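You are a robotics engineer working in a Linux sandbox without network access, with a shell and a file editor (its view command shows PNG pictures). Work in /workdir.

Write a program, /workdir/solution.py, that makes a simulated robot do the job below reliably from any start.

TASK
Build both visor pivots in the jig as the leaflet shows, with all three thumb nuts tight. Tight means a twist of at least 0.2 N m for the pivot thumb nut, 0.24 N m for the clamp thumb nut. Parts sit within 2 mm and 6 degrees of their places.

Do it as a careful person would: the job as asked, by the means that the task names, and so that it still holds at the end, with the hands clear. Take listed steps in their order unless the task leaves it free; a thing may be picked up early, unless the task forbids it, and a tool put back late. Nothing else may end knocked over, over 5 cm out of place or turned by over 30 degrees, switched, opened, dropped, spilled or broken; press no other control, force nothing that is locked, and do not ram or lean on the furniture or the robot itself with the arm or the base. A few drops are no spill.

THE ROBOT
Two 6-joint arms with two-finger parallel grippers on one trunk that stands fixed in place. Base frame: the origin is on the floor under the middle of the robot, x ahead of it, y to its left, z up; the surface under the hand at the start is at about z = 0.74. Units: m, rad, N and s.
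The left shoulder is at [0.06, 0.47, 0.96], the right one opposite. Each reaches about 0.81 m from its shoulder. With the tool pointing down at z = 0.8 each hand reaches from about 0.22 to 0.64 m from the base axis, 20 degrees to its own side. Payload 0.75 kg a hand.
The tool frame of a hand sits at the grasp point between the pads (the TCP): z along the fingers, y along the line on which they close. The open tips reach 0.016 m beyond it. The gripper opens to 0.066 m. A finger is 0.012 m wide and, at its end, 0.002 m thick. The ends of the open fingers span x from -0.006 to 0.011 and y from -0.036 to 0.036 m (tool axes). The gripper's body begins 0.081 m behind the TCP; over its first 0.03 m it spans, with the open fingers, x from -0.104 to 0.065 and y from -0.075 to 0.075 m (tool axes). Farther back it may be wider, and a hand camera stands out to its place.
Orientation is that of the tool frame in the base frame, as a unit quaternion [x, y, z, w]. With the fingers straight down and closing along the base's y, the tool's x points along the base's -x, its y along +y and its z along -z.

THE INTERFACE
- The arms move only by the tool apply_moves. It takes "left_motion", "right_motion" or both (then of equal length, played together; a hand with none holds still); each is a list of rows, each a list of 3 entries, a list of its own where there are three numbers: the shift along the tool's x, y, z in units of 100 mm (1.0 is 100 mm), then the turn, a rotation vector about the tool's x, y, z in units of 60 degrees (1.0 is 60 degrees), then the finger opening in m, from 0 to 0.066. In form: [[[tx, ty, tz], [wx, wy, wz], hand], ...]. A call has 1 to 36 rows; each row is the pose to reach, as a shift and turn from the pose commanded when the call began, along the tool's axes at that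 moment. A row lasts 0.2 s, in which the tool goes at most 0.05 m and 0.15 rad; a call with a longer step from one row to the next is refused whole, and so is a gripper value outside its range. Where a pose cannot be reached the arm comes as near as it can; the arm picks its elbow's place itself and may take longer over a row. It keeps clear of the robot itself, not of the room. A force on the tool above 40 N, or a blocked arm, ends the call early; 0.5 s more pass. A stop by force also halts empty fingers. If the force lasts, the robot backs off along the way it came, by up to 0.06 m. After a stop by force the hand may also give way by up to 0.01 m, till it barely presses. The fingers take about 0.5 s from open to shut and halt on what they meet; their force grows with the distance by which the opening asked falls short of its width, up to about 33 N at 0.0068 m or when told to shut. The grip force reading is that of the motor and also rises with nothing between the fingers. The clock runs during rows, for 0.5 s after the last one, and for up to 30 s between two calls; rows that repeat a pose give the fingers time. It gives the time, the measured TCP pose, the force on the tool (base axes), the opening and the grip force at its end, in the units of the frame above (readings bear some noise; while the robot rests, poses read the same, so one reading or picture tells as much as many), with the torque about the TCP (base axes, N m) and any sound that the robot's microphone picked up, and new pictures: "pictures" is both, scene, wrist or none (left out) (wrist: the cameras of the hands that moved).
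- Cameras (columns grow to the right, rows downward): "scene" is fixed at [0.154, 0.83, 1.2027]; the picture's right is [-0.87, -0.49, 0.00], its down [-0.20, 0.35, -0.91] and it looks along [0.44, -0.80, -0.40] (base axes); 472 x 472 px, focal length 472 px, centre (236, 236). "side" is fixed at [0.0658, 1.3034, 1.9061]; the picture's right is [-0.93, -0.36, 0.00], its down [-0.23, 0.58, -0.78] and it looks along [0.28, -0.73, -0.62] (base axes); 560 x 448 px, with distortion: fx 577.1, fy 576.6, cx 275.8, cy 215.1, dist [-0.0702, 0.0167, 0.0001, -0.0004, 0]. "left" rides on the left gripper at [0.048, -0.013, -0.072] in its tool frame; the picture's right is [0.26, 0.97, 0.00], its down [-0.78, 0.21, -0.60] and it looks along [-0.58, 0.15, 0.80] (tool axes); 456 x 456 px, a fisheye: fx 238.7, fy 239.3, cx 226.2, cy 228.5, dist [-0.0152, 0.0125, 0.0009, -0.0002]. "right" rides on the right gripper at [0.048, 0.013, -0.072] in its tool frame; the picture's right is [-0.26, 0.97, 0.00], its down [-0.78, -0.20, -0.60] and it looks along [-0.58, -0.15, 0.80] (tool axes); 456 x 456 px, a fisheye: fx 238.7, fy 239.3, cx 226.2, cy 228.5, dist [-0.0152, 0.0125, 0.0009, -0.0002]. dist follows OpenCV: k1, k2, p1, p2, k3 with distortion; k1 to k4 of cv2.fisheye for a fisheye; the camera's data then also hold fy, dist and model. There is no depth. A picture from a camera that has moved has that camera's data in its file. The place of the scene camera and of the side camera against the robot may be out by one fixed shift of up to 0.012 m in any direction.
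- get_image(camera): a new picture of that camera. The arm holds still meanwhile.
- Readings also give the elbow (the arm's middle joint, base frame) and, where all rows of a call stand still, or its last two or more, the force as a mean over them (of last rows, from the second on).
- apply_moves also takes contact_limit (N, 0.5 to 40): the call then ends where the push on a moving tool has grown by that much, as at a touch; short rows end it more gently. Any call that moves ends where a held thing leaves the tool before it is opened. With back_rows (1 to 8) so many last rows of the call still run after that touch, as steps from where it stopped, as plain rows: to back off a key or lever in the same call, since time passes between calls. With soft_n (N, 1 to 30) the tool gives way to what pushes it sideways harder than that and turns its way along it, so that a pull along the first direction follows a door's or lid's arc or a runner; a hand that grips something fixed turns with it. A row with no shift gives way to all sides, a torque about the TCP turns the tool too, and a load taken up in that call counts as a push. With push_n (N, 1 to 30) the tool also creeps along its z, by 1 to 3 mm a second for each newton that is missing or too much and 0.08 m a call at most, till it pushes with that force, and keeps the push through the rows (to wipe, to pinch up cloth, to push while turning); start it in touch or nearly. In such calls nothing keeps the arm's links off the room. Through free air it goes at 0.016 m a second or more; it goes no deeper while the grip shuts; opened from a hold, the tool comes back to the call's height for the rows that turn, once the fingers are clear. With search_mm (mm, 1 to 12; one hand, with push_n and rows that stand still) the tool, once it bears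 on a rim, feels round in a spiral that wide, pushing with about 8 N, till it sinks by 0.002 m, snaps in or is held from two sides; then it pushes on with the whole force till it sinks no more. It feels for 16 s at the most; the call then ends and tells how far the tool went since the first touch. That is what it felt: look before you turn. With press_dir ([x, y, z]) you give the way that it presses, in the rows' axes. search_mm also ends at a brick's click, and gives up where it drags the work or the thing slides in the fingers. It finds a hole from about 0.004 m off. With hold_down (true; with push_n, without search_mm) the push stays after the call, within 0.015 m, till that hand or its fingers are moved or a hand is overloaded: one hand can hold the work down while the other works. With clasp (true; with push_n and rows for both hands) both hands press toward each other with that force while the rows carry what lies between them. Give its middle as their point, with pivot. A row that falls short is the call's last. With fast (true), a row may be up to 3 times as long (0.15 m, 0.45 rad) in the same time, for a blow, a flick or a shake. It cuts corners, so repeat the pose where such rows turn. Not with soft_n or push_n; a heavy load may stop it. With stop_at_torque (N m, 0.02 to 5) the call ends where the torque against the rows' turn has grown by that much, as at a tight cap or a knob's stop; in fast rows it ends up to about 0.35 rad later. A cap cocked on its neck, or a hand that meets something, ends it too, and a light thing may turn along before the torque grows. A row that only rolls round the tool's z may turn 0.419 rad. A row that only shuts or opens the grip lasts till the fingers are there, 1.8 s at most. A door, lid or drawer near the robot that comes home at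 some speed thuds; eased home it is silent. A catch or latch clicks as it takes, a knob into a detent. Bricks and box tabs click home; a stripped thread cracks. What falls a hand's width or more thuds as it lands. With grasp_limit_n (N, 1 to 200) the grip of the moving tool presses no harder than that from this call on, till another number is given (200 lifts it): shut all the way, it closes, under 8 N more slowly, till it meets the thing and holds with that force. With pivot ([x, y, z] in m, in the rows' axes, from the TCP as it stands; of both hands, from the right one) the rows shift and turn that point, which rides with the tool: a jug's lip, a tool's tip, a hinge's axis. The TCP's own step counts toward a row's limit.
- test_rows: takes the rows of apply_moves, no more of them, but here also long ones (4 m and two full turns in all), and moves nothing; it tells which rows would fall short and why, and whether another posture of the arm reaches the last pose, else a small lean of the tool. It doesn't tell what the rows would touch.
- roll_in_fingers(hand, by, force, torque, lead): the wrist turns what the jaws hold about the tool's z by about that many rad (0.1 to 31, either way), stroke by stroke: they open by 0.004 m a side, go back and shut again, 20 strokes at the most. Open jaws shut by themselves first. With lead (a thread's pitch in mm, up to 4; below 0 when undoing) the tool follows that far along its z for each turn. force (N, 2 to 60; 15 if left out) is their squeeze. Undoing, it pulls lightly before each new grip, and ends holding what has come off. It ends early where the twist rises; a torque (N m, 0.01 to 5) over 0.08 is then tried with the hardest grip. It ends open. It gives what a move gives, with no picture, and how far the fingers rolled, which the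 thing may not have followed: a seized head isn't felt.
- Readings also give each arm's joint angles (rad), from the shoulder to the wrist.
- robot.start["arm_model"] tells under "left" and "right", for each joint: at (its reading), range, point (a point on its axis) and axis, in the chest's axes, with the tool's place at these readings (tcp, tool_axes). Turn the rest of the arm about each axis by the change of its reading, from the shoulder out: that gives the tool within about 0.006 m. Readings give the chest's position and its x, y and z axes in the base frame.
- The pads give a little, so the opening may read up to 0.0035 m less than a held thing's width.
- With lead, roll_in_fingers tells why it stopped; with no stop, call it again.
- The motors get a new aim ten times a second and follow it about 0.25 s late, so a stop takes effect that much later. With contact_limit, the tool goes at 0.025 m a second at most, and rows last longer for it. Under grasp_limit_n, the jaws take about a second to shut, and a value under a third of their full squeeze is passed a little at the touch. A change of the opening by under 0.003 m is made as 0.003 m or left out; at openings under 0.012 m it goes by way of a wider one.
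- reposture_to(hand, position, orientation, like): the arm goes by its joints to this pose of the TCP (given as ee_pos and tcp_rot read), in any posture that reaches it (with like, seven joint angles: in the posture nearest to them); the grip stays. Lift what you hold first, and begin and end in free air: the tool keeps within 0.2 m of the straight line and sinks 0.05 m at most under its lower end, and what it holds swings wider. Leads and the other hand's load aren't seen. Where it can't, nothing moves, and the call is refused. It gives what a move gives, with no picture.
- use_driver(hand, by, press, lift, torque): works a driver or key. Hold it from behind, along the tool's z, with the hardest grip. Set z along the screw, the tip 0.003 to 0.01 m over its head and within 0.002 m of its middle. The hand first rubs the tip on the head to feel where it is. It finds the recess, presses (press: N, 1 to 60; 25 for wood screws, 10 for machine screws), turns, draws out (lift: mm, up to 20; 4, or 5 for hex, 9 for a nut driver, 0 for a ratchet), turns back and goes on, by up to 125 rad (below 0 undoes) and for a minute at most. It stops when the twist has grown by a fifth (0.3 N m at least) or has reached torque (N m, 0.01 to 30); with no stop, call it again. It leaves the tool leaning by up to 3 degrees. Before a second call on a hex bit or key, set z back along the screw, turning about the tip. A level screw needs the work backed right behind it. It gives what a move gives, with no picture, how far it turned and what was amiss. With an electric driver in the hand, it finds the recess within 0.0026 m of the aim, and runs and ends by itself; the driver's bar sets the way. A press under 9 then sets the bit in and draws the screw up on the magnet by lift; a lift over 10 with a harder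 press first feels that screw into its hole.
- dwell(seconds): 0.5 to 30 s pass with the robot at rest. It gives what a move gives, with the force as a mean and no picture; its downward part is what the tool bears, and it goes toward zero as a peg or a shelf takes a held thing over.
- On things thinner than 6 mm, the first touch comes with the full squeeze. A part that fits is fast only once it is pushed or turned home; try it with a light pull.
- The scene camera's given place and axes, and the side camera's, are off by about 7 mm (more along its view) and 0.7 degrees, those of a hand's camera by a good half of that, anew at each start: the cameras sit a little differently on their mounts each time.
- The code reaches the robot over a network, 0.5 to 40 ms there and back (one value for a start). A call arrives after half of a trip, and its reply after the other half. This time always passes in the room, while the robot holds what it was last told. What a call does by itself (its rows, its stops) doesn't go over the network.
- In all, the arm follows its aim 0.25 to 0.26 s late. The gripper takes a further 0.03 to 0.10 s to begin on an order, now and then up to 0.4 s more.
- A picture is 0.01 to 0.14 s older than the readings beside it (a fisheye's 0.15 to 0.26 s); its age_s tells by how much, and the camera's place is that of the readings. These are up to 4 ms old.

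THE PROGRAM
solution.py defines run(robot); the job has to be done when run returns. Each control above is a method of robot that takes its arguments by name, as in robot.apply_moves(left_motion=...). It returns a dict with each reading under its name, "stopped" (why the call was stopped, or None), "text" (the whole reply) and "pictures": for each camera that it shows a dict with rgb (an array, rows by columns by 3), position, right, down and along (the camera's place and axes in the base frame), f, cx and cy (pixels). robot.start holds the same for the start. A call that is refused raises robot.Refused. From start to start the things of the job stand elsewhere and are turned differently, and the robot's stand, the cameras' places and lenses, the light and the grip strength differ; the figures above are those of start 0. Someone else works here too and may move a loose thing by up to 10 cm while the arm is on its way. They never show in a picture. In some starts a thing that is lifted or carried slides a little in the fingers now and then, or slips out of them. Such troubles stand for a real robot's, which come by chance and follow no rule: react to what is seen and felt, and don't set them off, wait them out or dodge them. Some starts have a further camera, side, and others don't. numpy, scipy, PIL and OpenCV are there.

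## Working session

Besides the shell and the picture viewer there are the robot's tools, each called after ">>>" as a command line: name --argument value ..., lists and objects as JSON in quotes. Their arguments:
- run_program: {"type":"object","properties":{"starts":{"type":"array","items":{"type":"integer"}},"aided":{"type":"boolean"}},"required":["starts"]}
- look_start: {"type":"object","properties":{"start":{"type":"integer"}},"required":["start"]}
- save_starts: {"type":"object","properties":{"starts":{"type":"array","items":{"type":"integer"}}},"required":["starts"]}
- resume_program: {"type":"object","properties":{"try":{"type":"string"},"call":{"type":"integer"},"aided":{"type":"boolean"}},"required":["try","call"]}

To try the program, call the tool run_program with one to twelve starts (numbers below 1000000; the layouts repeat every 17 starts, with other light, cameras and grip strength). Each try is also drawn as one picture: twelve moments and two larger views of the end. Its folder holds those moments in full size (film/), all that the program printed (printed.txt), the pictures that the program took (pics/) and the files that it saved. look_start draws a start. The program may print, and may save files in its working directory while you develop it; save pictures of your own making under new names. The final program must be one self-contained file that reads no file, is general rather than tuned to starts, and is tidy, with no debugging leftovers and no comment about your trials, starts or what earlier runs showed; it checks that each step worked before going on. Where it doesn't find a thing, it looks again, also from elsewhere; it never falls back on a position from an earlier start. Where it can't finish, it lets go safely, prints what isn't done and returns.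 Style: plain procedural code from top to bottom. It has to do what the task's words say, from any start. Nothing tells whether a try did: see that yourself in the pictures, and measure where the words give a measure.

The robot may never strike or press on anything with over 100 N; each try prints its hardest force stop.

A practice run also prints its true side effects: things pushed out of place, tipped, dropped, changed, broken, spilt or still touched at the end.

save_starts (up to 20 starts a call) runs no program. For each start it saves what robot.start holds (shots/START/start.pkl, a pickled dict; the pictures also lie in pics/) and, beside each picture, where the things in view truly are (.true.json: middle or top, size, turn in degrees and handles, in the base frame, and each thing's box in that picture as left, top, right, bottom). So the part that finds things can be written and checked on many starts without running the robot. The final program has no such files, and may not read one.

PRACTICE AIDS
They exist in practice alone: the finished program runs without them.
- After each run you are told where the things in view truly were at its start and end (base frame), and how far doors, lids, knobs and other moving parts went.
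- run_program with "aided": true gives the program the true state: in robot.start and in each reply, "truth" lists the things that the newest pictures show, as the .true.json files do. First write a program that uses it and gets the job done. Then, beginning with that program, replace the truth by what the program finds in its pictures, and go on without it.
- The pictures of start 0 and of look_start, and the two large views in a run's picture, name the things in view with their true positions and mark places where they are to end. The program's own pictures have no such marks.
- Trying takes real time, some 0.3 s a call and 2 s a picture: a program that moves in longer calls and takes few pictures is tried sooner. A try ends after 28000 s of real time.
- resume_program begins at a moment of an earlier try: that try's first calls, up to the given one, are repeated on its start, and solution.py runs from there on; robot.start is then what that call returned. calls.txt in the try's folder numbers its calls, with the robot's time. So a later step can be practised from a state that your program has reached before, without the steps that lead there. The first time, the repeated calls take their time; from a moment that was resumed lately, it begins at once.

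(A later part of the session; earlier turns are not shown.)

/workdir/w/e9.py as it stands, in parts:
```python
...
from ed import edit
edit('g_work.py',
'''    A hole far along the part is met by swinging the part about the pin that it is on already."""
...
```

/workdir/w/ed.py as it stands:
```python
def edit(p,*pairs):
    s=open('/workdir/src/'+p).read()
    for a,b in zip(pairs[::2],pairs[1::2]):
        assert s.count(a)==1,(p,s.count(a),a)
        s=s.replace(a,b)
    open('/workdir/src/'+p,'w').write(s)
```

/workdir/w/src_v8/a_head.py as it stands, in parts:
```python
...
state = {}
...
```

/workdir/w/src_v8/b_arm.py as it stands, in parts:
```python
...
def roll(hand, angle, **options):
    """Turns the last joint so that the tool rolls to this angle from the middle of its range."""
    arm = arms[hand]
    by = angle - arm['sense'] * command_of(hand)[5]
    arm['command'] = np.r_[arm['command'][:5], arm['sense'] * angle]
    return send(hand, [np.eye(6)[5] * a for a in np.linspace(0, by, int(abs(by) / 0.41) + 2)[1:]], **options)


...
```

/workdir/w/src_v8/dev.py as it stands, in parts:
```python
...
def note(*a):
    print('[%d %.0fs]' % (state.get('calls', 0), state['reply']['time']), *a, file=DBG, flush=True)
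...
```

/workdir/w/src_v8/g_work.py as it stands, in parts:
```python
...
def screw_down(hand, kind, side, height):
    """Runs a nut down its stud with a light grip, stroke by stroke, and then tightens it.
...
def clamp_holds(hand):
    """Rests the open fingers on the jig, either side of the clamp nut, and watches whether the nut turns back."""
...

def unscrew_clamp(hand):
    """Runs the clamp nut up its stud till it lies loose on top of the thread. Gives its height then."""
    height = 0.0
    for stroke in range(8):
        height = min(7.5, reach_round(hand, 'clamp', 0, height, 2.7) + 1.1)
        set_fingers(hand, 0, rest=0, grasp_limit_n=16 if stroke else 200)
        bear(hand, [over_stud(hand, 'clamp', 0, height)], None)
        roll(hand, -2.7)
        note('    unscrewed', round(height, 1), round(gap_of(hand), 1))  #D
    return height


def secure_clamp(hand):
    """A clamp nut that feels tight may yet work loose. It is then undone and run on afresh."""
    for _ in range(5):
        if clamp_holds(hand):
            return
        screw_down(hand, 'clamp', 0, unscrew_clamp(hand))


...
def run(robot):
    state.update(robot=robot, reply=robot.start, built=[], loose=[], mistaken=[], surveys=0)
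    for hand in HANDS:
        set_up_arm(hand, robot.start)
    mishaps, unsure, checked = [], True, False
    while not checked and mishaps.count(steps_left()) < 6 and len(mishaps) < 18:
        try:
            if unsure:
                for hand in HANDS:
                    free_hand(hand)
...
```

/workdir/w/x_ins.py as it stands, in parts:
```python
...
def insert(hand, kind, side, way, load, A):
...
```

```bash
cd /workdir && cat src/c_cam.py
```

```text
# ---------------------------------------------------------------- shapes

def circle(x, y, radius, count=20):
    angles = (np.arange(count) + 0.5) * 2 * np.pi / count
    return np.c_[np.cos(angles), np.sin(angles)] * radius / np.cos(np.pi / count) + [x, y]


def box(x0, x1, y0, y1):
    return np.array([[x1, y1], [x0, y1], [x0, y0], [x1, y0]], float)


def rounded(corners, radius):
    corners, points = np.array(corners, float), []
    for before, corner, after in zip(np.roll(corners, 1, 0), corners, np.roll(corners, -1, 0)):
        a, b = unit(corner - before), unit(after - corner)
        bend = np.arccos(a @ b)
        centre = corner - a * radius * np.tan(bend / 2) + radius * np.array([-a[1], a[0]])
        angles = np.arctan2(-a[0], a[1]) + bend * np.linspace(0, 1, 5)
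        points += list(centre + radius * np.c_[np.cos(angles), np.sin(angles)])
    return np.array(points)


def solid(corners):
    """A convex body as its planes: rows (n, d) with n.p + d <= 0 inside."""
    return np.unique(ConvexHull(corners).equations.round(5), axis=0)


def depth_in(planes, points):
    """How far points lie inside a convex body (below zero: outside)."""
    return -(points @ planes[:, :3].T + planes[:, 3]).max(-1)


def blocked(planes, points, eye):
    """Which of the sight lines from points to the eye pass through a convex body."""
    room = -(points @ planes[:, :3].T + planes[:, 3] + 0.15)
    rate = (eye - points) @ planes[:, :3].T
    t = room / np.where(abs(rate) < 1e-9, 1e-9, rate)
    return np.where(rate < 0, t, 0).max(1).clip(0) < np.where(rate >= 0, t, 1).min(1).clip(None, 1)


def prism(outline, bottom, top, weights=(1, 1, 0.5), tint=(0, 0, 0)):
    """An upright convex body, the weights of its top, upright and bottom edges, and the colour that sets it off."""
    return outline, bottom, top, weights, tint


def shape(prisms, holes=(), spacing=1.5, **facts):
    """A thing made of prisms, with holes (x, y, radius) through the first.

    Each point on its edges is a row: place, tangent, the normals of its two faces, weight, whether it shows only
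    on the outline, and tint."""
    corners = [np.r_[np.c_[o, np.full(len(o), z0)], np.c_[o, np.full(len(o), z1)]] for o, z0, z1, _, _ in prisms]
    solids, up, rows = [solid(c) for c in corners], np.array([0, 0, 1.0]), []
    for outline, z0, z1, weights, tint in prisms:
        ring = np.c_[outline, np.zeros(len(outline))]
        sides = np.roll(ring, -1, 0) - ring
        outward = np.cross(unit(sides), up)
        for j, (corner, side) in enumerate(zip(ring, sides)):
            count = max(1, round(norm(side) / spacing))
            for k in (np.arange(count) + 0.5) / count:
                rows.append(np.r_[corner + side * k + up * z1, unit(side), outward[j], up, weights[0], 0, tint])
                rows.append(np.r_[corner + side * k + up * z0, unit(side), outward[j], -up, weights[2], 0, tint])
            for z in np.arange(z0 + 1, z1, spacing):
                rows.append(np.r_[corner + up * z, up, outward[j], outward[j - 1], weights[1],
                                  outward[j] @ outward[j - 1] > 0.75, tint])
    rows = np.array([row for row in rows if row[12] > 0])
    for planes in solids:
        for sign in (0.3, -0.3):
            rows = rows[depth_in(planes, rows[:, :3] + sign * unit(rows[:, 6:9] - rows[:, 9:12])) < 0.15]
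    for x, y, radius in holes:
        for rim in circle(0, 0, 1, 14):
            rim = unit(np.r_[rim, 0])
            for z, face in ((prisms[0][2], up), (prisms[0][1], -up)):
                rows = np.r_[rows, [np.r_[[x, y, z] + rim * radius, np.cross(rim, up), face, face, 1.5, np.zeros(4)]]]
    corners = np.concatenate(corners)
    return dict(facts, solids=solids, edges=rows, corners=corners, hull=solid(corners), height=prisms[0][2],
                middle=(corners.min(0) + corners.max(0)) / 2 * [1, 1, 0] + up * prisms[0][2] / 2,
                size=norm(np.ptp(corners[:, :2], axis=0)) / 2 / (1.414 if facts.get('round') else 1))


def joined(things):
    """One rigid shape made of several (kind, pose, weight)."""
    edges, solids = [], []
    for kind, T, weight in things:
        rows = SHAPES[kind]['edges'].copy()
        rows[:, 12] *= weight
        rows[:, :12] = (rows[:, :12].reshape(-1, 3) @ T[:3, :3].T).reshape(-1, 12)
        rows[:, :3] += T[:3, 3]
        edges.append(rows)
        solids += [planes @ inv(T) for planes in SHAPES[kind]['solids']]
    return dict(edges=np.concatenate(edges), solids=solids)


def post(x, y, radius, bottom, top, weights=(1, 1, 0.5), tint=(0, 0, 0)):
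    return prism(circle(x, y, radius, 12), bottom, top, weights, tint)


LIGHT, DARK, BRASS = (1, 1, 1), (-1, -1, -1), (1, 0.5, -1.5)
RED, ORANGE, YELLOW, TEAL, BLUE = (2, -1, -1), (2, 0, -2), (1, 1, -2), (-2, 1, 1), (-2, 0, 2)
DECK = 19.0            # height of the jig's top
DOWELS = (37, -21, 2.8), (98, 2, 2.3)
PINS = (30, -16, 2.95), (50, -16, 1.9), (32, 2, 1.9), (47, 16, 2.4)
BODY = rounded([(60, 25), (-24, 28), (-24, -28), (60, -25)], 8)
SHAPES = dict(
    jig=shape([prism(box(-130, 130, -49.7, 49.7), 3, DECK, (1, 1, 0.3)), post(0, 0, 3.8, DECK, 43, (0.7, 0.7, 0.3))]
              + [post(x * side, y * side, radius, DECK, DECK + 6, (0.6, 0.6, 0.3), BRASS)
                 for x, y, radius in DOWELS for side in (1, -1)], spacing=3),
    plate=shape([prism(BODY, 0, 8, (1, 1, 1), DARK), prism(rounded(box(-44, -18, -10, 10), 3), 0, 8, tint=DARK),
                 post(0, 0, 6, 8, 17.5, (1, 0, 0), LIGHT), post(0, 0, 3, 17.5, 37, (0.7, 0.6, 0), LIGHT),
                 post(-17, 21, 3.4, 8, 18, (0.2, 0.2, 0), DARK), post(56, 0, 3.4, 8, 18, (0.1, 0.2, 0), DARK),
                 post(56, 0, 2, 18, 24, (0.6, 0.2, 0), LIGHT), prism(box(23, 34.5, 23.5, 25.6), 8, 12, (0, 0, 0))]
                + [post(x, y, radius, 8, 16, (1, 0, 0), LIGHT) for x, y, radius in PINS], spacing=2),
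    clamp=shape([prism(circle(0, 0, 15.4, 48), 0, 16, tint=YELLOW)], [(0, 0, 4.5)], round=True),
    pawl=shape([prism(np.array([(6.7, 5.9), (-20.4, 5.9), (-33.3, 2), (-33.3, -2), (-20.4, -5.9), (6.7, -5.9)]), 0, 9,
                      tint=ORANGE)], [(0, 0, 2.86)], spacing=1.2),
    buffer=shape([prism(circle(0, 0, 6.25, 28), 0, 9, tint=BLUE)], [(0, 0, 2.4)], round=True),
    catch=shape([prism(box(-8, 48, -6, 6), 0, 9, tint=RED), prism(box(36, 48, -6, 6), 9, 16, tint=RED)],
                [(0, 0, 3.2), (20, 0, 2.3)]),
    wheel=shape([prism(circle(0, 0, 17.8, 54), 0, 9)], [(0, 0, 6.35)], round=True),
    cover=shape([prism(BODY, 0, 8, tint=TEAL)], [(0, 0, 3.5), (56, 0, 2.35)], spacing=2),
    nut=shape([prism(circle(0, 0, 12.2, 44), 0, 11)], [(0, 0, 3.4)], round=True),
    board=shape([prism(box(-125, 125, -120, 120), 0, 8)], spacing=5))
SHAPES['board']['hull'] = solid(SHAPES['board']['corners'] * [1.016, 1.016, 1])     # with a margin for the fingers

# One finger, on the side of +y with its pad at y = 0: the blade and its root.
FINGER = [np.array([(x, y, z) for z, xs, ys in levels for x in xs for y in ys]) for levels in (
    [(TIP, (-0.7, 9), (0, 2.5)), (-38, (-20, 20), (5, 26))],
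    [(-36, (-19, 20), (4, 28)), (-50, (-24, 29), (5, 42)), (-75, (-45, 20), (5, 60))])]


def fingertips():
    """The edges of the wide open fingers that stand out against the table."""
    rows, toward = [], np.array([0.5, 0, -0.87])
    for side in (1, -1):
        for a, b, out, count in (((9, 2.5, TIP), (14.3, 13.2, -10), (0.2, 0.2, 0.1), 20),
                                 ((9, 0, TIP), (-0.7, 0, TIP), (0, -0.2, 0), 12),
                                 ((-0.7, 0, TIP), (-9.8, 2.5, -10), (0, -0.2, 0), 20)):
            a, b = (np.add(end, [0, OPEN / 2, 0]) * [1, side, 1] for end in (a, b))
            out = np.multiply(out, [1, side, 1])
            rows += [np.r_[a + (b - a) * k, unit(b - a), out + toward, out - toward, 1, 0, DARK]
                     for k in np.linspace(0.15, 0.9, count)]
    return dict(edges=np.array(rows), solids=[])


SHAPES['fingers'] = fingertips()


# ---------------------------------------------------------------- cameras

def picture_pose(picture):
    T = shift(*1000 * np.array(picture['position']))
    T[:3, :3] = Rotation.from_matrix(np.transpose([picture['right'], picture['down'], picture['along']])).as_matrix()
    return T


def take_view(hand):
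    """The picture of this hand in the last reply, with all that is needed to place it."""
    if state['reply']['stopped'] or hand not in (state['reply'].get('pictures') or ()):
        set_fingers(hand, arms[hand]['opening'], pictures='wrist')
    picture = state['reply']['pictures'][hand]
    lens = picture['f'], picture.get('fy', picture['f']), picture['cx'], picture['cy'], np.array(picture['dist'])
    return dict(hand=hand, rgb=np.array(picture['rgb']), lens=lens, q=read_joints(hand), gap=gap_of(hand))


def look_from(hand, goal):
    travel(hand, goal, rest=1, pictures='wrist')
    return take_view(hand)


def mount(hand, errors=None):
    errors = arms[hand]['errors'] if errors is None else errors
    return shift(*errors[6:9]) @ arms[hand]['mount'] @ turn(*errors[9:])


def view_tool(view):
    """Where the tool was. A view without joint angles is taken in the tool's own frame."""
    return np.eye(4) if view['q'] is None else forward(view['hand'], view['q'] + arms[view['hand']]['errors'][:6])


def camera(view):
    return view_tool(view) @ mount(view['hand'])


def project(view, points):
    """Pixels of points that are given in the camera's frame."""
    fx, fy, cx, cy, k = view['lens']
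    r = np.maximum(np.hypot(points[..., 0], points[..., 1]), 1e-9)
    angle = np.arctan2(r, points[..., 2])
    scale = angle * np.polyval([k[3], k[2], k[1], k[0], 1], np.minimum(angle, 1.4) ** 2) / r
    return np.stack([fx * points[..., 0] * scale + cx, fy * points[..., 1] * scale + cy], -1)


def rays(view, pixels):
    """Directions, in the camera's frame, in which pixels look."""
    fx, fy, cx, cy, k = view['lens']
    xy = (np.asarray(pixels, float) - [cx, cy]) / [fx, fy]
    bent = angle = np.maximum(norm(xy), 1e-9)
    for _ in range(4):
        angle = bent / np.polyval([k[3], k[2], k[1], k[0], 1], angle ** 2)
    return np.concatenate([xy * (np.sin(angle) / bent)[..., None], np.cos(angle)[..., None]], -1)


def prepare(view):
    """Adds to a view which of its pixels see past the hand, and the strength and direction of its edges."""
    if 'free' in view:
        return view
    rows, columns = view['rgb'].shape[:2]
    pixels = np.stack(np.meshgrid(np.arange(0.5, columns, 2), np.arange(0.5, rows, 2)), -1)
    M = mount(view['hand'])
    far = apply(M, 200 * rays(view, pixels.reshape(-1, 2)))
    hidden = (far[:, 2] < M[2, 3] + 35) | (norm(pixels - view['lens'][2:4]).ravel() > 250)
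    for side in (1, -1):
        for piece in FINGER:
            hidden |= blocked(solid((piece + [0, view['gap'] / 2, 0]) * [1, side, 1]), far, M[:3, 3])
    hidden = np.pad(hidden.reshape(pixels.shape[:2])[1:-1, 1:-1], 1, constant_values=True).astype(np.uint8)
    hidden = cv2.resize(hidden, (columns, rows), interpolation=cv2.INTER_NEAREST)
    view['free'] = cv2.dilate(hidden, cv2.getStructuringElement(cv2.MORPH_ELLIPSE, (7, 7))) == 0
    view['sharp'] = cv2.GaussianBlur(view['rgb'].astype(np.float32), (0, 0), 0.6)
    view['grain'] = edge_grain(view['sharp']) * view['free'][..., None]
    return view


def edge_grain(image):
    """For each pixel, (cos, sin) of twice the direction across its edge, as long as the edge is clear (0 to 1)."""
    image = cv2.GaussianBlur(image, (0, 0), 0.7)
    level = cv2.GaussianBlur(image.mean(2), (0, 0), 3)[..., None] + 25
    gx, gy = (cv2.Sobel(image, -1, *d) / 8 / level for d in ((1, 0), (0, 1)))
    grain = np.dstack([(gx * gx - gy * gy).sum(2), (2 * gx * gy).sum(2)])
    return grain / (norm(grain)[..., None] + 0.04 ** 2)


def sample(image, pixels, how=cv2.INTER_LINEAR):
    pixels = pixels.astype(np.float32)
    return cv2.remap(image, pixels[..., 0], pixels[..., 1], how)


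def is_free(view, pixels):
    rows, columns = view['free'].shape
    return view['free'][pixels[..., 1].clip(0, rows - 1).astype(int), pixels[..., 0].clip(0, columns - 1).astype(int)]


# ---------------------------------------------------------------- fitting shapes to pictures

def visible_edges(kind, T, view, others=(), C=None):
    """The rows of a shape's edges that a view shows, each tint turned into the fall in colour across its edge:
    from the thing to what lies behind it, or from a top to the darker wall under it."""
    C = camera(view) if C is None else C
    eye, rows = apply(inv(T), C[:3, 3]), SHAPES[kind]['edges']
    first, second = (((eye - rows[:, :3]) * rows[:, k:k + 3]).sum(1) > 0 for k in (6, 9))
    one, two = ((np.cross(rows[:, 3:6], rows[:, :3] - eye) * rows[:, k:k + 3]).sum(1, keepdims=True) for k in (6, 9))
    fall = np.where((first != second)[:, None], np.sign(one + two) * rows[:, 14:],
                    np.sign(one - two) * (rows[:, 11:12] > 0.9))
    rows = np.c_[rows[:, :14], fall][np.where(rows[:, 13] > 0, first != second, first | second)]
    for other, U in [(kind, T)] * (len(SHAPES[kind]['solids']) > 1) + list(others):
        points, eye = apply(inv(U) @ T, rows[:, :3]), apply(inv(U), C[:3, 3])
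        rows = rows[~np.any([blocked(planes, points, eye) for planes in SHAPES[other]['solids']], 0)]
    return rows


def in_picture(rows, view, U):
    """Pixels of edge points and the directions across their edges; U is the shape's pose to the camera."""
    pixels = project(view, apply(U, rows[:, :3]))
    along = unit(project(view, apply(U, rows[:, :3] + 0.1 * rows[:, 3:6])) - pixels)
    return pixels, np.c_[along[:, 1], -along[:, 0]]


def slide(kind, poses, view, radius, others=(), blur=1.0, level=True):
    """Slides each pose over the picture to where its edges match best: at its own height if level, else by turning
    it about the camera. Gives (score, pose), the best first."""
    grain = cv2.GaussianBlur(prepare(view)['grain'], (0, 0), blur)
    line = np.arange(-radius, radius + 0.1, max(1.0, blur))
    offsets = np.stack(np.meshgrid(line, line), -1).reshape(-1, 2)
    C, found = camera(view), []
    for T in poses:
        rows = visible_edges(kind, T, view, others, C)
        if len(rows) < 8:
            continue
        pixels, n = in_picture(rows, view, inv(C) @ T)
        wanted = np.c_[n[:, 0] ** 2 - n[:, 1] ** 2, 2 * n[:, 0] * n[:, 1]] * rows[:, 12:13]
        scores = np.einsum('pok,pk->o', sample(grain, pixels[:, None] + offsets), wanted) / rows[:, 12].sum()
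        shown = is_free(view, pixels)
        shown |= not shown.any()
        middle = np.median(pixels[shown], 0).clip(0, view['free'].shape[::-1])
        a, b = rays(view, [middle, middle + offsets[scores.argmax()]])
        if level:
            a, b = np.array([a, b]) @ C[:3, :3].T
            drop = apply(T, rows[shown, :3])[:, 2].mean() - C[2, 3]
            found.append((scores.max(), shift(*(b / b[2] - a / a[2]) * drop) @ T))
        else:
            found.append((scores.max(), C @ turn(*np.cross(a, b)) @ inv(C) @ T))
    return sorted(found, key=lambda pair: -pair[0])


def find_edges(rows, view, U, reach):
    """For each edge point: its direction across, the pixel of the edge found within reach, and how clear that is."""
    pixels, n = in_picture(rows, view, U)
    line = np.arange(-reach - 1, reach + 1.01, 0.25)
    across = pixels[:, None] + line[:, None] * n[:, None]
    colours = sum(sample(view['sharp'], across + k * n[:, None, ::-1] * [1, -1], cv2.INTER_CUBIC) for k in (-0.6, 0.6))
    rise = (colours[:, 4:] - colours[:, :-4]) / (colours.mean((1, 2), keepdims=True) + 50)
    strength = norm(rise) * np.where((rise * rows[:, None, 14:]).sum(2) > 0, 0.35, 1)
    line, middle = line[3:-3], strength[:, 1:-1]
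    merit = np.sqrt(middle) * (middle >= strength[:, 2:]) * (middle >= strength[:, :-2])
    merit = merit * np.exp(-0.5 * (line / reach) ** 2)
    best, each = merit.argmax(1), np.arange(len(rows))
    a, b, c = (strength[each, best + k] for k in range(3))
    found = pixels + n * (line[best] + 0.25 * (0.5 * (a - c) / np.minimum(a - 2 * b + c, -1e-9)).clip(-1, 1))[:, None]
    free = is_free(view, pixels)
    return n, found, (merit.max(1) > 0) * free * b * b / (b * b + 0.045 ** 2), free


def fit(kind, T, views, spread, others=(), prior=None, reaches=(3, 2, 2, 1.5)):
    """Fits a shape's pose to the edges in views. spread: how far the pose may lie from prior, along its own axes.
    Each view after the first may be shifted a little against it.

    Gives the pose, a score from 0 to 1, the share of its edges in sight, and the information on the pose."""
    prior = T if prior is None else prior
    cameras = [camera(prepare(view)) for view in views]
    shifts = np.zeros((len(views), 3))
    firmness = np.diag(1 / np.square(np.r_[spread, [0.001] * 3, [0.8] * (3 * len(views) - 3)]))
    for reach in reaches:
        matches = []
        for k, (view, C) in enumerate(zip(views, cameras)):
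            rows = visible_edges(kind, T, view, others, C)
            if len(rows):
                matches.append((k, view, rows) + find_edges(rows, view, inv(C) @ T @ shift(*shifts[k]), reach))
        for _ in range(3):
            information, pull, sums = 0 * firmness, np.zeros(len(firmness)), np.full(3, 1e-6)
            for k, view, rows, n, found, clear, free in matches:
                U = inv(cameras[k]) @ T @ shift(*shifts[k])
                pixels = project(view, apply(U, rows[:, :3]))
                miss = ((found - pixels) * n).sum(1)
                G = 100 * ((project(view, apply(U, rows[:, :3] + 0.01 * np.eye(3)[:, None])) - pixels) * n).sum(2).T
                J = np.c_[G, np.cross(rows[:, :3], G), np.kron(np.eye(len(views))[k], G)]
                weight = rows[:, 12] * clear / (1 + (miss / (0.35 * reach)) ** 2) ** 2
                information += J.T @ (J * weight[:, None])
                pull += J.T @ (weight * miss)
                sums += rows[:, 12] @ np.c_[clear * np.exp(-miss ** 2), free, np.ones(len(rows))]
            d = np.linalg.solve(information + firmness, pull - firmness @ np.r_[unstep(inv(prior) @ T), shifts.ravel()])
            T, shifts = T @ step(d[:6]), shifts + d[6:].reshape(-1, 3)
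    return dict(pose=T, score=sums[0] / max(sums[1], 15), seen=sums[1] / sums[2], information=information[:6, :6])
```

```bash
cd /workdir && cat src/d_find.py src/e_part.py
```

```text
# ---------------------------------------------------------------- the table from above

BOARDS_APART = 610.0
HUES = dict(catch=31, pawl=63, clamp=85, cover=-147, buffer=-117)      # degrees, as colours_of measures them


def grid_of(cell):
    """The places of the cells of a map of the table: rows along x, columns along y."""
    return np.stack(np.meshgrid(np.arange(150, 740, cell), np.arange(-650, 750, cell), indexing='ij'), -1)


def balance_colours(hand, views):
    """Finds the gains with which a camera shows the table in a middle grey."""
    table = np.percentile([view['rgb'][100:300:4, 130:330:4] for view in views], 60, axis=(0, 1, 2))
    arms[hand]['balance'] = np.float32(150 / table)


def from_above(views, points, feature):
    """The mean over all views of a feature of the table as it looks from above, the steepest views counting most."""
    total, weight = 0, 0.02
    for view in views:
        C = camera(prepare(view))
        pixels = project(view, apply(inv(C), points))
        steep = (((C[2, 3] - points[..., 2]) / norm(points - C[:3, 3]) - 0.45) / 0.45).clip(0, 1)
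        seen = (cv2.erode(is_free(view, pixels).astype(np.uint8), np.ones((7, 7))) * steep ** 3)[..., None]
        total = total + feature(sample(view['sharp'], pixels) * arms[view['hand']]['balance']) * np.float32(seen)
        weight = weight + seen
    return (total / weight).astype(np.float32)


def colours_of(image):
    """Lightness, redness and yellowness against the table."""
    red, green, blue = np.moveaxis(np.log((image + 6) / 156), -1, 0)
    return (red + green + blue) / 3, red - green, (red + green - 2 * blue) * 0.578


def outline_match(kind, grain, cell, yaw=0.0):
    """How well the edges of a shape's top match a grain image from above, for each place of its origin."""
    rows = SHAPES[kind]['edges']
    rows = rows[(rows[:, 11] > 0.5) & (abs(rows[:, 2] - SHAPES[kind]['height']) < 0.1)]
    places, along = (apply(turn(z=yaw), rows[:, k:k + 3]) for k in (0, 3))
    half = int(abs(places[:, :2]).max() / cell) + 2
    kernel = np.zeros((2 * half + 1, 2 * half + 1, 2), np.float32)
    wanted = np.c_[along[:, 0] ** 2 - along[:, 1] ** 2, -2 * along[:, 0] * along[:, 1]]
    np.add.at(kernel, tuple(np.round(places[:, :2] / cell + half).astype(int).T), wanted * rows[:, 12:13])
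    return sum(cv2.filter2D(grain[..., k], -1, kernel[..., k], borderType=cv2.BORDER_CONSTANT)
               for k in (0, 1)) / rows[:, 12].sum()


def area_match(kind, image, cell, yaw, rim):
    """By how much an image from above is higher inside a shape than on a rim round it, for each place of its middle."""
    half = int((SHAPES[kind]['size'] + rim) / cell) + 2
    corners = apply(turn(z=yaw), SHAPES[kind]['corners'] - SHAPES[kind]['middle'])[:, 1::-1] / cell + half
    inside = np.zeros((2 * half + 1,) * 2, np.uint8)
    cv2.fillConvexPoly(inside, cv2.convexHull(np.round(corners * 16).astype(np.int32)), 1, shift=4)
    around = cv2.dilate(inside, np.ones((3, 3)), iterations=round(rim / cell)) - inside
    return cv2.filter2D(image, -1, inside / inside.sum() - around / around.sum(), borderType=cv2.BORDER_CONSTANT)


def fixture_map(views):
    """The table from above: the grain of its edges, and how yellow its pale surfaces are."""
    def feature(image):
        _, red, yellow = colours_of(image)
        return np.dstack([edge_grain(image), (yellow / 0.08).clip(-1, 1) * (np.hypot(red, yellow) < 0.3)])

    points = np.insert(grid_of(2.5), 2, TABLE + 10, axis=-1)
    return cv2.GaussianBlur(from_above(views, points, feature), (0, 0), 1.5)


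def best_place(kind, image, yaws, yellower, middle, leeway):
    """The pose, within leeway of middle, in which a board or the jig best matches a fixture map."""
    points = grid_of(2.5)
    scores = np.array([outline_match(kind, image, 2.5, yaw) + yellower * area_match(kind, image[..., 2], 2.5, yaw, 25)
                       for yaw in yaws])
    k, i, j = np.unravel_index(np.where((abs(points - middle) < leeway).all(-1), scores, -9).argmax(), scores.shape)
    return flat(*points[i, j], TABLE, yaws[k])


def find_boards(image):
    """Rough poses of the two boards in a fixture map: the left one is bluer than the table, the right one yellower.
    Also finds the table's front edge."""
    slants = np.radians(np.arange(-24, 25, 3))
    left = best_place('board', image, slants, -1, (450, 360), (120, 200))
    right = best_place('board', image, slants, 1, left[:2, 3] - (0, BOARDS_APART), 80)
    middle = (left + right)[:2, 3] / 2
    xs, ys = grid_of(2.5)[:, 0, 0], grid_of(2.5)[0, :, 1]
    across = np.percentile(-image[:, abs(ys - middle[1]) < 300, 0], 40, axis=1)
    state['front'] = xs[np.where(abs(middle[0] - xs - 197) < 42, across, -9).argmax()]
    return dict(left=left, right=right)


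def find_fixtures(image):
    """Rough poses of the boards and of the jig, which is bluer than the table and stands between them."""
    boards = find_boards(image)
    middle = (boards['left'] + boards['right'])[:2, 3] / 2
    return dict(boards, jig=best_place('jig', image, np.radians(np.arange(0, 180, 3)), -0.7, middle, (190, 170)))


def find_parts(views):
    """Rough poses of all parts that are still to be fitted: by their colours, and wheels and pivot nuts by their
    rims and dark holes or, where they lean, by edges that run all ways."""
    def feature(image):
        light, red, yellow = colours_of(image)
        vivid, grain = np.hypot(red, yellow), cv2.blur(edge_grain(image), (2, 2))
        maps = [(vivid > 0.45) * (abs(wrap(np.arctan2(yellow, red) - np.radians(hue))) < 0.2) for hue in HUES.values()]
        maps.append(((-light - 0.35) / 0.3).clip(0, 1) * (vivid < 0.35))
        grey = cv2.blur(np.float32((vivid < 0.3) & (light > -1)), (15, 15)) ** 2
        all_ways = (cv2.blur(norm(grain), (21, 21)) - norm(cv2.blur(grain, (21, 21)))) * ~on_jig
        radius = norm(np.mgrid[-14:15, -14:15].T) * cell
        for kind, hole, share in (('wheel', 6.35, 0), ('nut', 3.4, 0.6)):
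            inside, disc = radius < hole - 0.5, (radius > hole + 1.5) & (radius < SHAPES[kind]['size'] - 2)
            darker = (cv2.filter2D(light, -1, disc / disc.sum() - inside / inside.sum()) / 0.6).clip(0, 1)
            match = outline_match(kind, grain, cell) + 0.6 * darker
            maps.append((cv2.dilate(match, np.ones((5, 5))) + share * all_ways) * grey)
        return np.dstack(maps).astype(np.float32)

    cell, things, parts, to_fit = 1.25, state['things'], [], [kind for kind, _ in steps_left()]
    x, y = np.moveaxis(grid_of(cell), -1, 0)
    on_jig = (abs(apply(inv(things['jig']), np.dstack([x, y, x * 0]))[..., :2]) < (135, 55)).all(-1)
    points = np.dstack([x, y, TABLE + 12 + 20 * on_jig])
    zone = (abs(x - state['front'] - 195) < 187) & (y < things['left'][1, 3] + 150) & (y > things['right'][1, 3] - 260)
    maps = cv2.GaussianBlur(from_above(views, points, feature), (0, 0), 1) * zone[..., None]
    for kind, image in zip(list(HUES) + ['plate', 'wheel', 'nut'], np.moveaxis(maps, -1, 0)):
        yaws = [0] if SHAPES[kind].get('round') else np.radians(np.arange(0, 360 if kind == 'plate' else 180, 12))
        grey = kind in ('wheel', 'nut')
        scores = np.array([image if grey else area_match(kind, image, cell, yaw, 8) for yaw in yaws])
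        known = [(other, things['jig'] @ T) for other, T in state['built']] + [(p['kind'], p['pose']) for p in parts]
        for other, T in known:
            if other == kind or grey and other in ('wheel', 'clamp'):
                radius = SHAPES[other]['size'] + (10 if other == kind else 3)
                scores *= norm((points - apply(T, SHAPES[other]['middle']))[..., :2]) > radius
        if state['built'] and kind not in to_fit[:1]:
            scores *= ~on_jig
        if kind in to_fit[:1]:      # a part that is seen nowhere else may have come off its pin
            own_place = apply(things['jig'], fitting_point(*steps_left()[0]))
            scores = np.maximum(scores, (0.8 if grey else 0.35) * (norm((points - own_place)[..., :2]) < 2))
        for part in state['mistaken']:
            scores *= 1 - 0.4 * (part['kind'] == kind) * (norm((points - middle_of(part))[..., :2]) < 20)
        for _ in range(to_fit.count(kind)):
            k, i, j = np.unravel_index(scores.argmax(), scores.shape)
            note('found', kind, points[i, j], round(float(scores.max()), 2))  #D
            if scores[k, i, j] > 0.1:
                pose = flat(*points[i, j] - [0, 0, 8], yaws[k]) @ shift(*-SHAPES[kind]['middle'][:2])
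                parts.append(dict(kind=kind, pose=pose, flat=False))
            scores *= norm(points - points[i, j]) > min(2 * SHAPES[kind]['size'], 50)
        note('  next', kind, round(float(scores.max()), 2))  #D
    return parts


# ---------------------------------------------------------------- calibration

def find_mount(hand, views):
    """Sets the camera's place on the hand by the fingertips, which stand still in all its views."""
    mean = np.mean([view['rgb'] for view in views], 0).astype(np.float32)
    view = dict(views[0], q=None, sharp=mean, grain=edge_grain(mean), free=np.ones(mean.shape[:2], bool))
    line = range(-16, 17, 4)
    starts = slide('fingers', [shift(x, y, z) for x in line for y in line for z in line], view, 6, blur=2, level=False)[:12]
    result = max((fit('fingers', start, [view], [8, 8, 8, 0.004, 0.004, 0.004], prior=np.eye(4), reaches=(5, 3, 2, 2))
                  for _, start in starts), key=lambda r: r['score'])
    note('mount', hand, unstep(result['pose']) * [1, 1, 1, 1e3, 1e3, 1e3], round(result['score'], 2))  #D
    if result['score'] < 0.6:
        raise Trouble('the %s camera does not show the fingertips' % hand)
    arms[hand]['mount'] = inv(result['pose']) @ arms[hand]['mount']


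def sighting(name, view, result):
    """A fitted pose as a measurement between camera and thing, weighted with the arm's own scatter."""
    U = inv(result['pose']) @ camera(view)
    carry = np.block([[U[:3, :3], np.cross(U[:3, 3], U[:3, :3].T).T], [np.zeros((3, 3)), U[:3, :3]]])
    scatter = carry @ np.diag([0.35] * 3 + [0.0015] * 3) ** 2 @ carry.T
    firmness = result['information'] @ np.linalg.inv(np.eye(6) + scatter @ result['information'])
    values, vectors = np.linalg.eigh((firmness + firmness.T) / 2)
    return dict(name=name, hand=view['hand'], q=view['q'], U=U, weight=(vectors * np.sqrt(values.clip(0))).T)


def adjust(sightings, things):
    """Finds the errors of both arms, and the poses of things that lie flat, that explain all sightings."""
    names = list(things)
    usual = np.tile([0.04] * 6 + [0.5] * 3 + [0.005] * 3, 2)

    def placed(x):
        return {name: things[name] @ flat(d[0], d[1], 0, d[2]) for name, d in zip(names, x[24:].reshape(-1, 3))}

    def misses(x, poses, s):
        errors = x[12 * HANDS.index(s['hand']):][:12]
        C = forward(s['hand'], s['q'] + errors[:6]) @ mount(s['hand'], errors)
        return s['weight'] @ pose_gap(s['U'] @ inv(C) @ poses[s['name']], np.eye(4))

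    x = np.r_[arms['left']['errors'], arms['right']['errors'], np.zeros(3 * len(names))]
    scale = np.r_[usual, [50, 50, 0.2] * len(names)]
    for tolerance in (30, 8, 4, 3):
        trials = [x + 1e-4 * d for d in np.diag(scale)]
        poses, moved = placed(x), [placed(t) for t in trials]
        H, g = np.eye(len(x)), x / scale
        for s in sightings:
            used = np.r_[12 * HANDS.index(s['hand']) + np.arange(12), 24 + 3 * names.index(s['name']) + np.arange(3)]
            r = misses(x, poses, s)
            J = np.transpose([misses(trials[k], moved[k], s) - r for k in used]) / 1e-4
            s['miss'] = norm(r)
            trust = 1 / (1 + (s['miss'] / tolerance) ** 2)
            H[np.ix_(used, used)] += trust * J.T @ J
            g[used] += trust * J.T @ r
        x = x - scale * np.linalg.solve(H, g)
    arms['left']['errors'], arms['right']['errors'] = x[:12], x[12:24]
    things.update(placed(x))


def sight(name, kind, T, view, radius):
    """Looks for a large thing in one view, up to radius pixels from where it is expected."""
    rows = visible_edges(kind, T, prepare(view))
    if is_free(view, in_picture(rows, view, inv(camera(view)) @ T)[0]).mean() < 0.45 \
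            or norm(camera(view)[:3, 3] - T[:3, 3]) > 340:
        return []
    starts = [T]
    if radius:
        starts = [T @ turn(z=a) for a in np.array([-1, 0, 1]) * radius / 600]
        T = slide(kind, starts, view, radius, blur=1 + radius / 18, level=False)[0][1]
        starts = [T @ shift(x, 0, z) for x in (-radius / 3, 0, radius / 3) for z in (-radius / 4, 0, radius / 4)]
        starts = [pose for _, pose in slide(kind, starts, view, 6, blur=2, level=False)[:4]]
    results = [fit(kind, start, [view], [12, 12, 12, 0.05, 0.05, 0.05], reaches=(5, 3, 2, 1.5)[0 if radius else 1:])
               for start in starts]
    result = max(results, key=lambda r: r['score'])
    return [dict(sighting(name, view, result), score=result['score'])] if result['score'] > 0.3 else []


def calibrate(views, things, radii):
    """Learns the arms' and cameras' errors from views of the jig and the boards, and corrects their poses."""
    for radius in radii:
        sightings = [s for view in views for name, T in things.items()
                     for s in sight(name, 'jig' if name == 'jig' else 'board', T, view, radius)]
        adjust(sightings, things)
    note('calibration', len(sightings), np.array([s['miss'] for s in sightings]))  #D
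    for hand in HANDS:  #D
        note(hand, arms[hand]['errors'] * np.repeat([1e3, 1e3, 1, 1e3], 3), show(things[hand]))  #D


# ---------------------------------------------------------------- loose parts

def middle_of(part):
    return apply(part['pose'], SHAPES[part['kind']]['middle'])


def nearer_hand(point):
    return min(HANDS, key=lambda hand: norm(point - arms[hand]['shoulder']))


def lowest(kind, T):
    return apply(T, SHAPES[kind]['corners'])[:, 2].min()


def is_over(name, point, margin=0.0):
    reach = SHAPES['jig' if name == 'jig' else 'board']['corners'].max(0)[:2] + margin
    return (abs(apply(inv(state['things'][name]), point)[:2]) < reach).all()


def levels_at(point):
    """The heights at which a part may lie there."""
    if is_over('jig', point, 5):
        return TABLE + DECK + np.array([0, 9, 19 + 7 * (len(state['built']) > 11), -DECK] if state['built'] else [0])
    return [TABLE + 8 * any(is_over(hand, point) for hand in HANDS)]


def viewpoint(hand, point, distance, bearing, slant):
    """A pose from which the camera sees a point past the fingertips, looking by slant toward the bearing."""
    out = point - arms[hand]['shoulder']
    best = (1, -1, 2) if point[0] > state['front'] + 270 else (0, 1)
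    for quarters, ahead in [(best, 0)] + [((0, 1, -1, 2), ahead) for ahead in (0, 0.2, 0.4, 0.6)]:
        for lean, quarter in product(np.arange(0, 1.1, 0.06), quarters):
            T = shift(*point) @ turn(y=ahead) @ turn(z=np.arctan2(out[1], out[0])) @ turn(y=-lean) \
                @ turn(slant * np.sin(bearing), -slant * np.cos(bearing)) @ turn(z=quarter * np.pi / 2) @ DOWN \
                @ turn(y=0.2) @ shift(-36, 0, -distance)
            if stretch(hand, T) < REACH - 6 and T[2, 3] > TABLE + 68 and clear_of_trunk(T) \
                    and posture(hand, T) is not None:
                return T
    raise Trouble('the %s hand cannot look at %s' % (hand, point.round()))


def in_colour(kind, view):
    """A view that tells which of its pixels have a part's colour, and keeps only the edges at these."""
    _, red, yellow = colours_of(prepare(view)['sharp'] * arms[view['hand']]['balance'])
    if kind in HUES:
        own = (np.hypot(red, yellow) > 0.3) & (abs(wrap(np.arctan2(yellow, red) - np.radians(HUES[kind]))) < 0.3)
    else:
        own = np.hypot(red, yellow) < 0.45
    return dict(view, own=own, grain=view['grain'] * cv2.dilate(np.float32(own), np.ones((9, 9)))[..., None])


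def colour_share(kind, T, view):
    """How much of a part at this pose has its colour in such a view."""
    pixels = project(view, apply(inv(camera(view)) @ T, SHAPES[kind]['corners']))
    inside = cv2.fillConvexPoly(np.zeros(view['own'].shape, np.uint8), cv2.convexHull(np.int32(pixels.round())), 1)
    inside = view['own'][(inside > 0) & view['free']]
    return inside.sum() / (len(inside) + 1)


def fit_in_colour(kind, T, views, spread, **options):
    """A fit whose score is lowered where the colour is not the part's."""
    result = fit(kind, T, views, spread, **options)
    result['share'] = min(colour_share(kind, result['pose'], view) for view in views)  #D
    result['score'] *= min(1, min(colour_share(kind, result['pose'], view) for view in views) / 0.5)
    return result


def attitudes(kind, any_way):
    """The ways in which a part may be turned: flat, or else also leaning on an edge, on its side or upside down."""
    yaws = [0] if SHAPES[kind].get('round') else np.radians(np.arange(0, 360, 10))
    if not any_way:
        return [turn(z=yaw) for yaw in yaws]
    if SHAPES[kind].get('round'):
        leans = [turn(z=a) @ turn(x=b) for a in np.radians(np.arange(0, 360, 30)) for b in (0.25, 0.5, 0.75)]
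        return leans + [turn(z=a) @ turn(x=np.pi / 2) for a in np.radians(np.arange(0, 180, 15))]
    leans = [turn(y=0.3), turn(y=-0.3)]
    if SHAPES[kind]['size'] < 35:
        leans += [turn(x=a) for a in (0.6, -0.6, np.pi / 2)] + [turn(y=0.6), turn(y=-0.6)]
    else:
        leans += [turn(x=0.35), turn(x=-0.35)]
    if kind == 'catch':
        leans += [turn(x=-np.pi / 2), turn(x=np.pi) @ turn(y=-0.18)]
    return [turn(z=yaw) @ lean for yaw in yaws for lean in leans]


def guesses(kind, point, level, turns, views, radius):
    """The few poses near a point that match two views best."""
    middle, found = SHAPES[kind]['middle'], []
    eyes = [camera(view)[:3, 3] for view in views]
    starts = [shift(*point[:2], level - lowest(kind, R @ shift(*-middle))) @ R @ shift(*-middle) for R in turns]
    for first, T in slide(kind, starts, views[0], radius, blur=1 + radius / 25)[:10]:
        for size in (1, 0.5) if SHAPES[kind]['size'] > 25 else ():
            nudges = np.r_[np.zeros((1, 3)), np.eye(3), -np.eye(3)] * [0.16, 0.12, 0.06] * size
            first, T = slide(kind, [T @ shift(*middle) @ turn(*d) @ shift(*-middle) for d in nudges], views[0], 4,
                             blur=1 + size)[0]
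        second, U = slide(kind, [T], views[1], 18, blur=1.5)[0]
        a, b = (unit(apply(pose, middle) - eye) for pose, eye in zip((T, U), eyes))
        along = np.linalg.lstsq(np.transpose([a, -b]), eyes[1] - eyes[0], rcond=None)[0]
        miss = norm(eyes[0] + a * along[0] - eyes[1] - b * along[1])
        found.append((first + second / (1 + (miss / 4) ** 2),
                      shift(*eyes[0] + a * along[0] - apply(T, middle)) @ T))
    return [T for _, T in sorted(found, key=lambda pair: -pair[0])[:5]]


def measure(kind, point, views, radius):
    """The pose of a part near a point, and whether it lies flat."""
    spread = [6, 6, 6, 0.3, 0.3, 0.001 if SHAPES[kind].get('round') else 0.3]
    views, results = [in_colour(kind, view) for view in views], []
    for any_way in (False, True):
        results += [fit_in_colour(kind, T, views, spread, reaches=(4, 3, 2, 2, 1.5)) for level in levels_at(point)
                    for T in guesses(kind, point, level, attitudes(kind, any_way), views, radius)]
        best = max(results, key=lambda r: r['score'] - 0.12 * (tilt_of(r['pose']) > 2))
        best['flat'] = tilt_of(best['pose']) < 0.02 + 2.2 / SHAPES[kind]['size']
        if best['flat'] and best['score'] > 0.68:
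            break
    T, middle = best['pose'], SHAPES[kind]['middle']
    best['raw'] = T  #D
    if best['flat']:
        T = flat(*apply(T, middle), yaw_of(T)) @ shift(*-middle)
    if lowest(kind, T) < TABLE + 14 or not is_over('jig', apply(T, middle), SHAPES[kind]['size']):
        corners = apply(T, SHAPES[kind]['corners'])
        T = shift(z=max(TABLE + 8 * any(is_over(hand, p, -2.5) for hand in HANDS) - p[2] for p in corners)) @ T
    return dict(best, pose=T)


def examine(part):
    """Takes a close look at a loose part from two sides, and from two more if that doesn't show it."""
    point = middle_of(part)
    hand = nearer_hand(point)
    use(hand)
    arms[hand]['opening'] = OPEN
    for bearings in ((1.3, -1.3), (-2.3, 0.7)):
        views = [look_from(hand, viewpoint(hand, point, 70, bearing, 0.3)) for bearing in bearings]
        result = measure(part['kind'], point, views, 30)
        for view in views:  #D
            keep('examine', view, kind=part['kind'], pose=result['pose'], point=point)  #D
        note('examine', part['kind'], show(result['pose']), show(result['raw'])[[2, 4]], result['flat'], round(result['score'], 2))  #D
        built = [state['things']['jig'] @ T for kind, T in state['built'] if kind == part['kind']]
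        if result['score'] > 0.52 and all(norm((result['pose'] - T)[:3, 3]) > 9 for T in built):
            return part.update(pose=result['pose'], flat=result['flat'])
    state['mistaken'].append(part)
    raise Trouble('the %s is not where it seemed to be' % part['kind'])
```

```bash
cd /workdir && cat w/ed.py && python - <<'EOF'
import sys;sys.path.insert(0,'w')
from ed import edit
edit('g_work.py',
'''def unscrew_clamp(hand):
    """Runs the clamp nut up its stud till it lies loose on top of the thread. Gives its height then."""
''','''def unscrew_clamp(hand, stroke_end):
    """Runs the clamp nut up its stud till it lies loose on top of the thread. Gives its height then."""
''',
'''        roll(hand, -2.7)
        note('    unscrewed\'''','''        roll(hand, stroke_end)
        note('    unscrewed\'''',
'''    """A clamp nut that feels tight may yet work loose. It is then undone and run on afresh."""
    for _ in range(5):
        if clamp_holds(hand):
            return
        screw_down(hand, 'clamp', 0, unscrew_clamp(hand))
''','''    """A clamp nut that feels tight may yet work loose. It is then undone and run on afresh from another angle."""
    while state['seatings'] < 14 and not clamp_holds(hand):
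        state['seatings'] += 1
        screw_down(hand, 'clamp', 0, unscrew_clamp(hand, -2.7 + 0.02 * ((state['seatings'] - 1) % 3)))
''',
"mistaken=[], surveys=0)","mistaken=[], surveys=0, seatings=0)")
EOF
python build.py dev && python w/lint.py && cat w/lint.py && diff <(cat w/src_v8/g_work.py) src/g_work.py; rm -rf w/src_v9; cp -r src w/src_v9
```

```text
def edit(p,*pairs):
    s=open('/workdir/src/'+p).read()
    for a,b in zip(pairs[::2],pairs[1::2]):
        assert s.count(a)==1,(p,s.count(a),a)
        s=s.replace(a,b)
    open('/workdir/src/'+p,'w').write(s)
2264 lines
unused: ['BRASS', 'time', 'true_parts']
long lines [2229, 2244, 2246, 2249, 2253, 2261, 2264]
import ast, sys, builtins, symtable, inspect, importlib.util, os
src=open('/workdir/solution.py').read()
top=symtable.symtable(src,'s','exec')
glob={s.get_name() for s in top.get_symbols() if s.is_assigned() or s.is_imported() or s.is_namespace()}
used=set()
def walk(t):
    for s in t.get_symbols():
        if s.is_referenced() and (s.is_global() or t is top):
            used.add(s.get_name())
            if s.get_name() not in glob and not hasattr(builtins,s.get_name()): print('UNDEFINED',s.get_name(),'in',t.get_name())
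    for c in t.get_children(): walk(c)
walk(top)
print('unused:',sorted(glob-used))
tree=ast.parse(src)
defs={n.name:n for n in tree.body if isinstance(n,ast.FunctionDef)}
for n in ast.walk(tree):
    if isinstance(n,ast.Call) and isinstance(n.func,ast.Name) and n.func.id in defs:
        a=defs[n.func.id].args
        if any(isinstance(x,ast.Starred) for x in n.args) or any(k.arg is None for k in n.keywords): continue
        names=[x.arg for x in a.args]; need=len(names)-len(a.defaults)
        given=set(names[:len(n.args)])|{k.arg for k in n.keywords}
        if (len(n.args)>len(names) and not a.vararg) or not set(names[:need])<=given or (not a.kwarg and not given<=set(names)|{x.arg for x in a.kwonlyargs}): print('BAD CALL',n.func.id,n.lineno)
print('long lines',[i+1 for i,l in enumerate(src.split('\n')) if len(l)>124 and not l.endswith('#D')][:20])
496c496
< def unscrew_clamp(hand):
---
> def unscrew_clamp(hand, stroke_end):
503c503
<         roll(hand, -2.7)
---
>         roll(hand, stroke_end)
509,513c509,512
<     """A clamp nut that feels tight may yet work loose. It is then undone and run on afresh."""
<     for _ in range(5):
<         if clamp_holds(hand):
<             return
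<         screw_down(hand, 'clamp', 0, unscrew_clamp(hand))
---
>     """A clamp nut that feels tight may yet work loose. It is then undone and run on afresh from another angle."""
>     while state['seatings'] < 14 and not clamp_holds(hand):
>         state['seatings'] += 1
>         screw_down(hand, 'clamp', 0, unscrew_clamp(hand, -2.7 + 0.02 * ((state['seatings'] - 1) % 3)))
709c708
<     state.update(robot=robot, reply=robot.start, built=[], loose=[], mistaken=[], surveys=0)
---
>     state.update(robot=robot, reply=robot.start, built=[], loose=[], mistaken=[], surveys=0, seatings=0)
```

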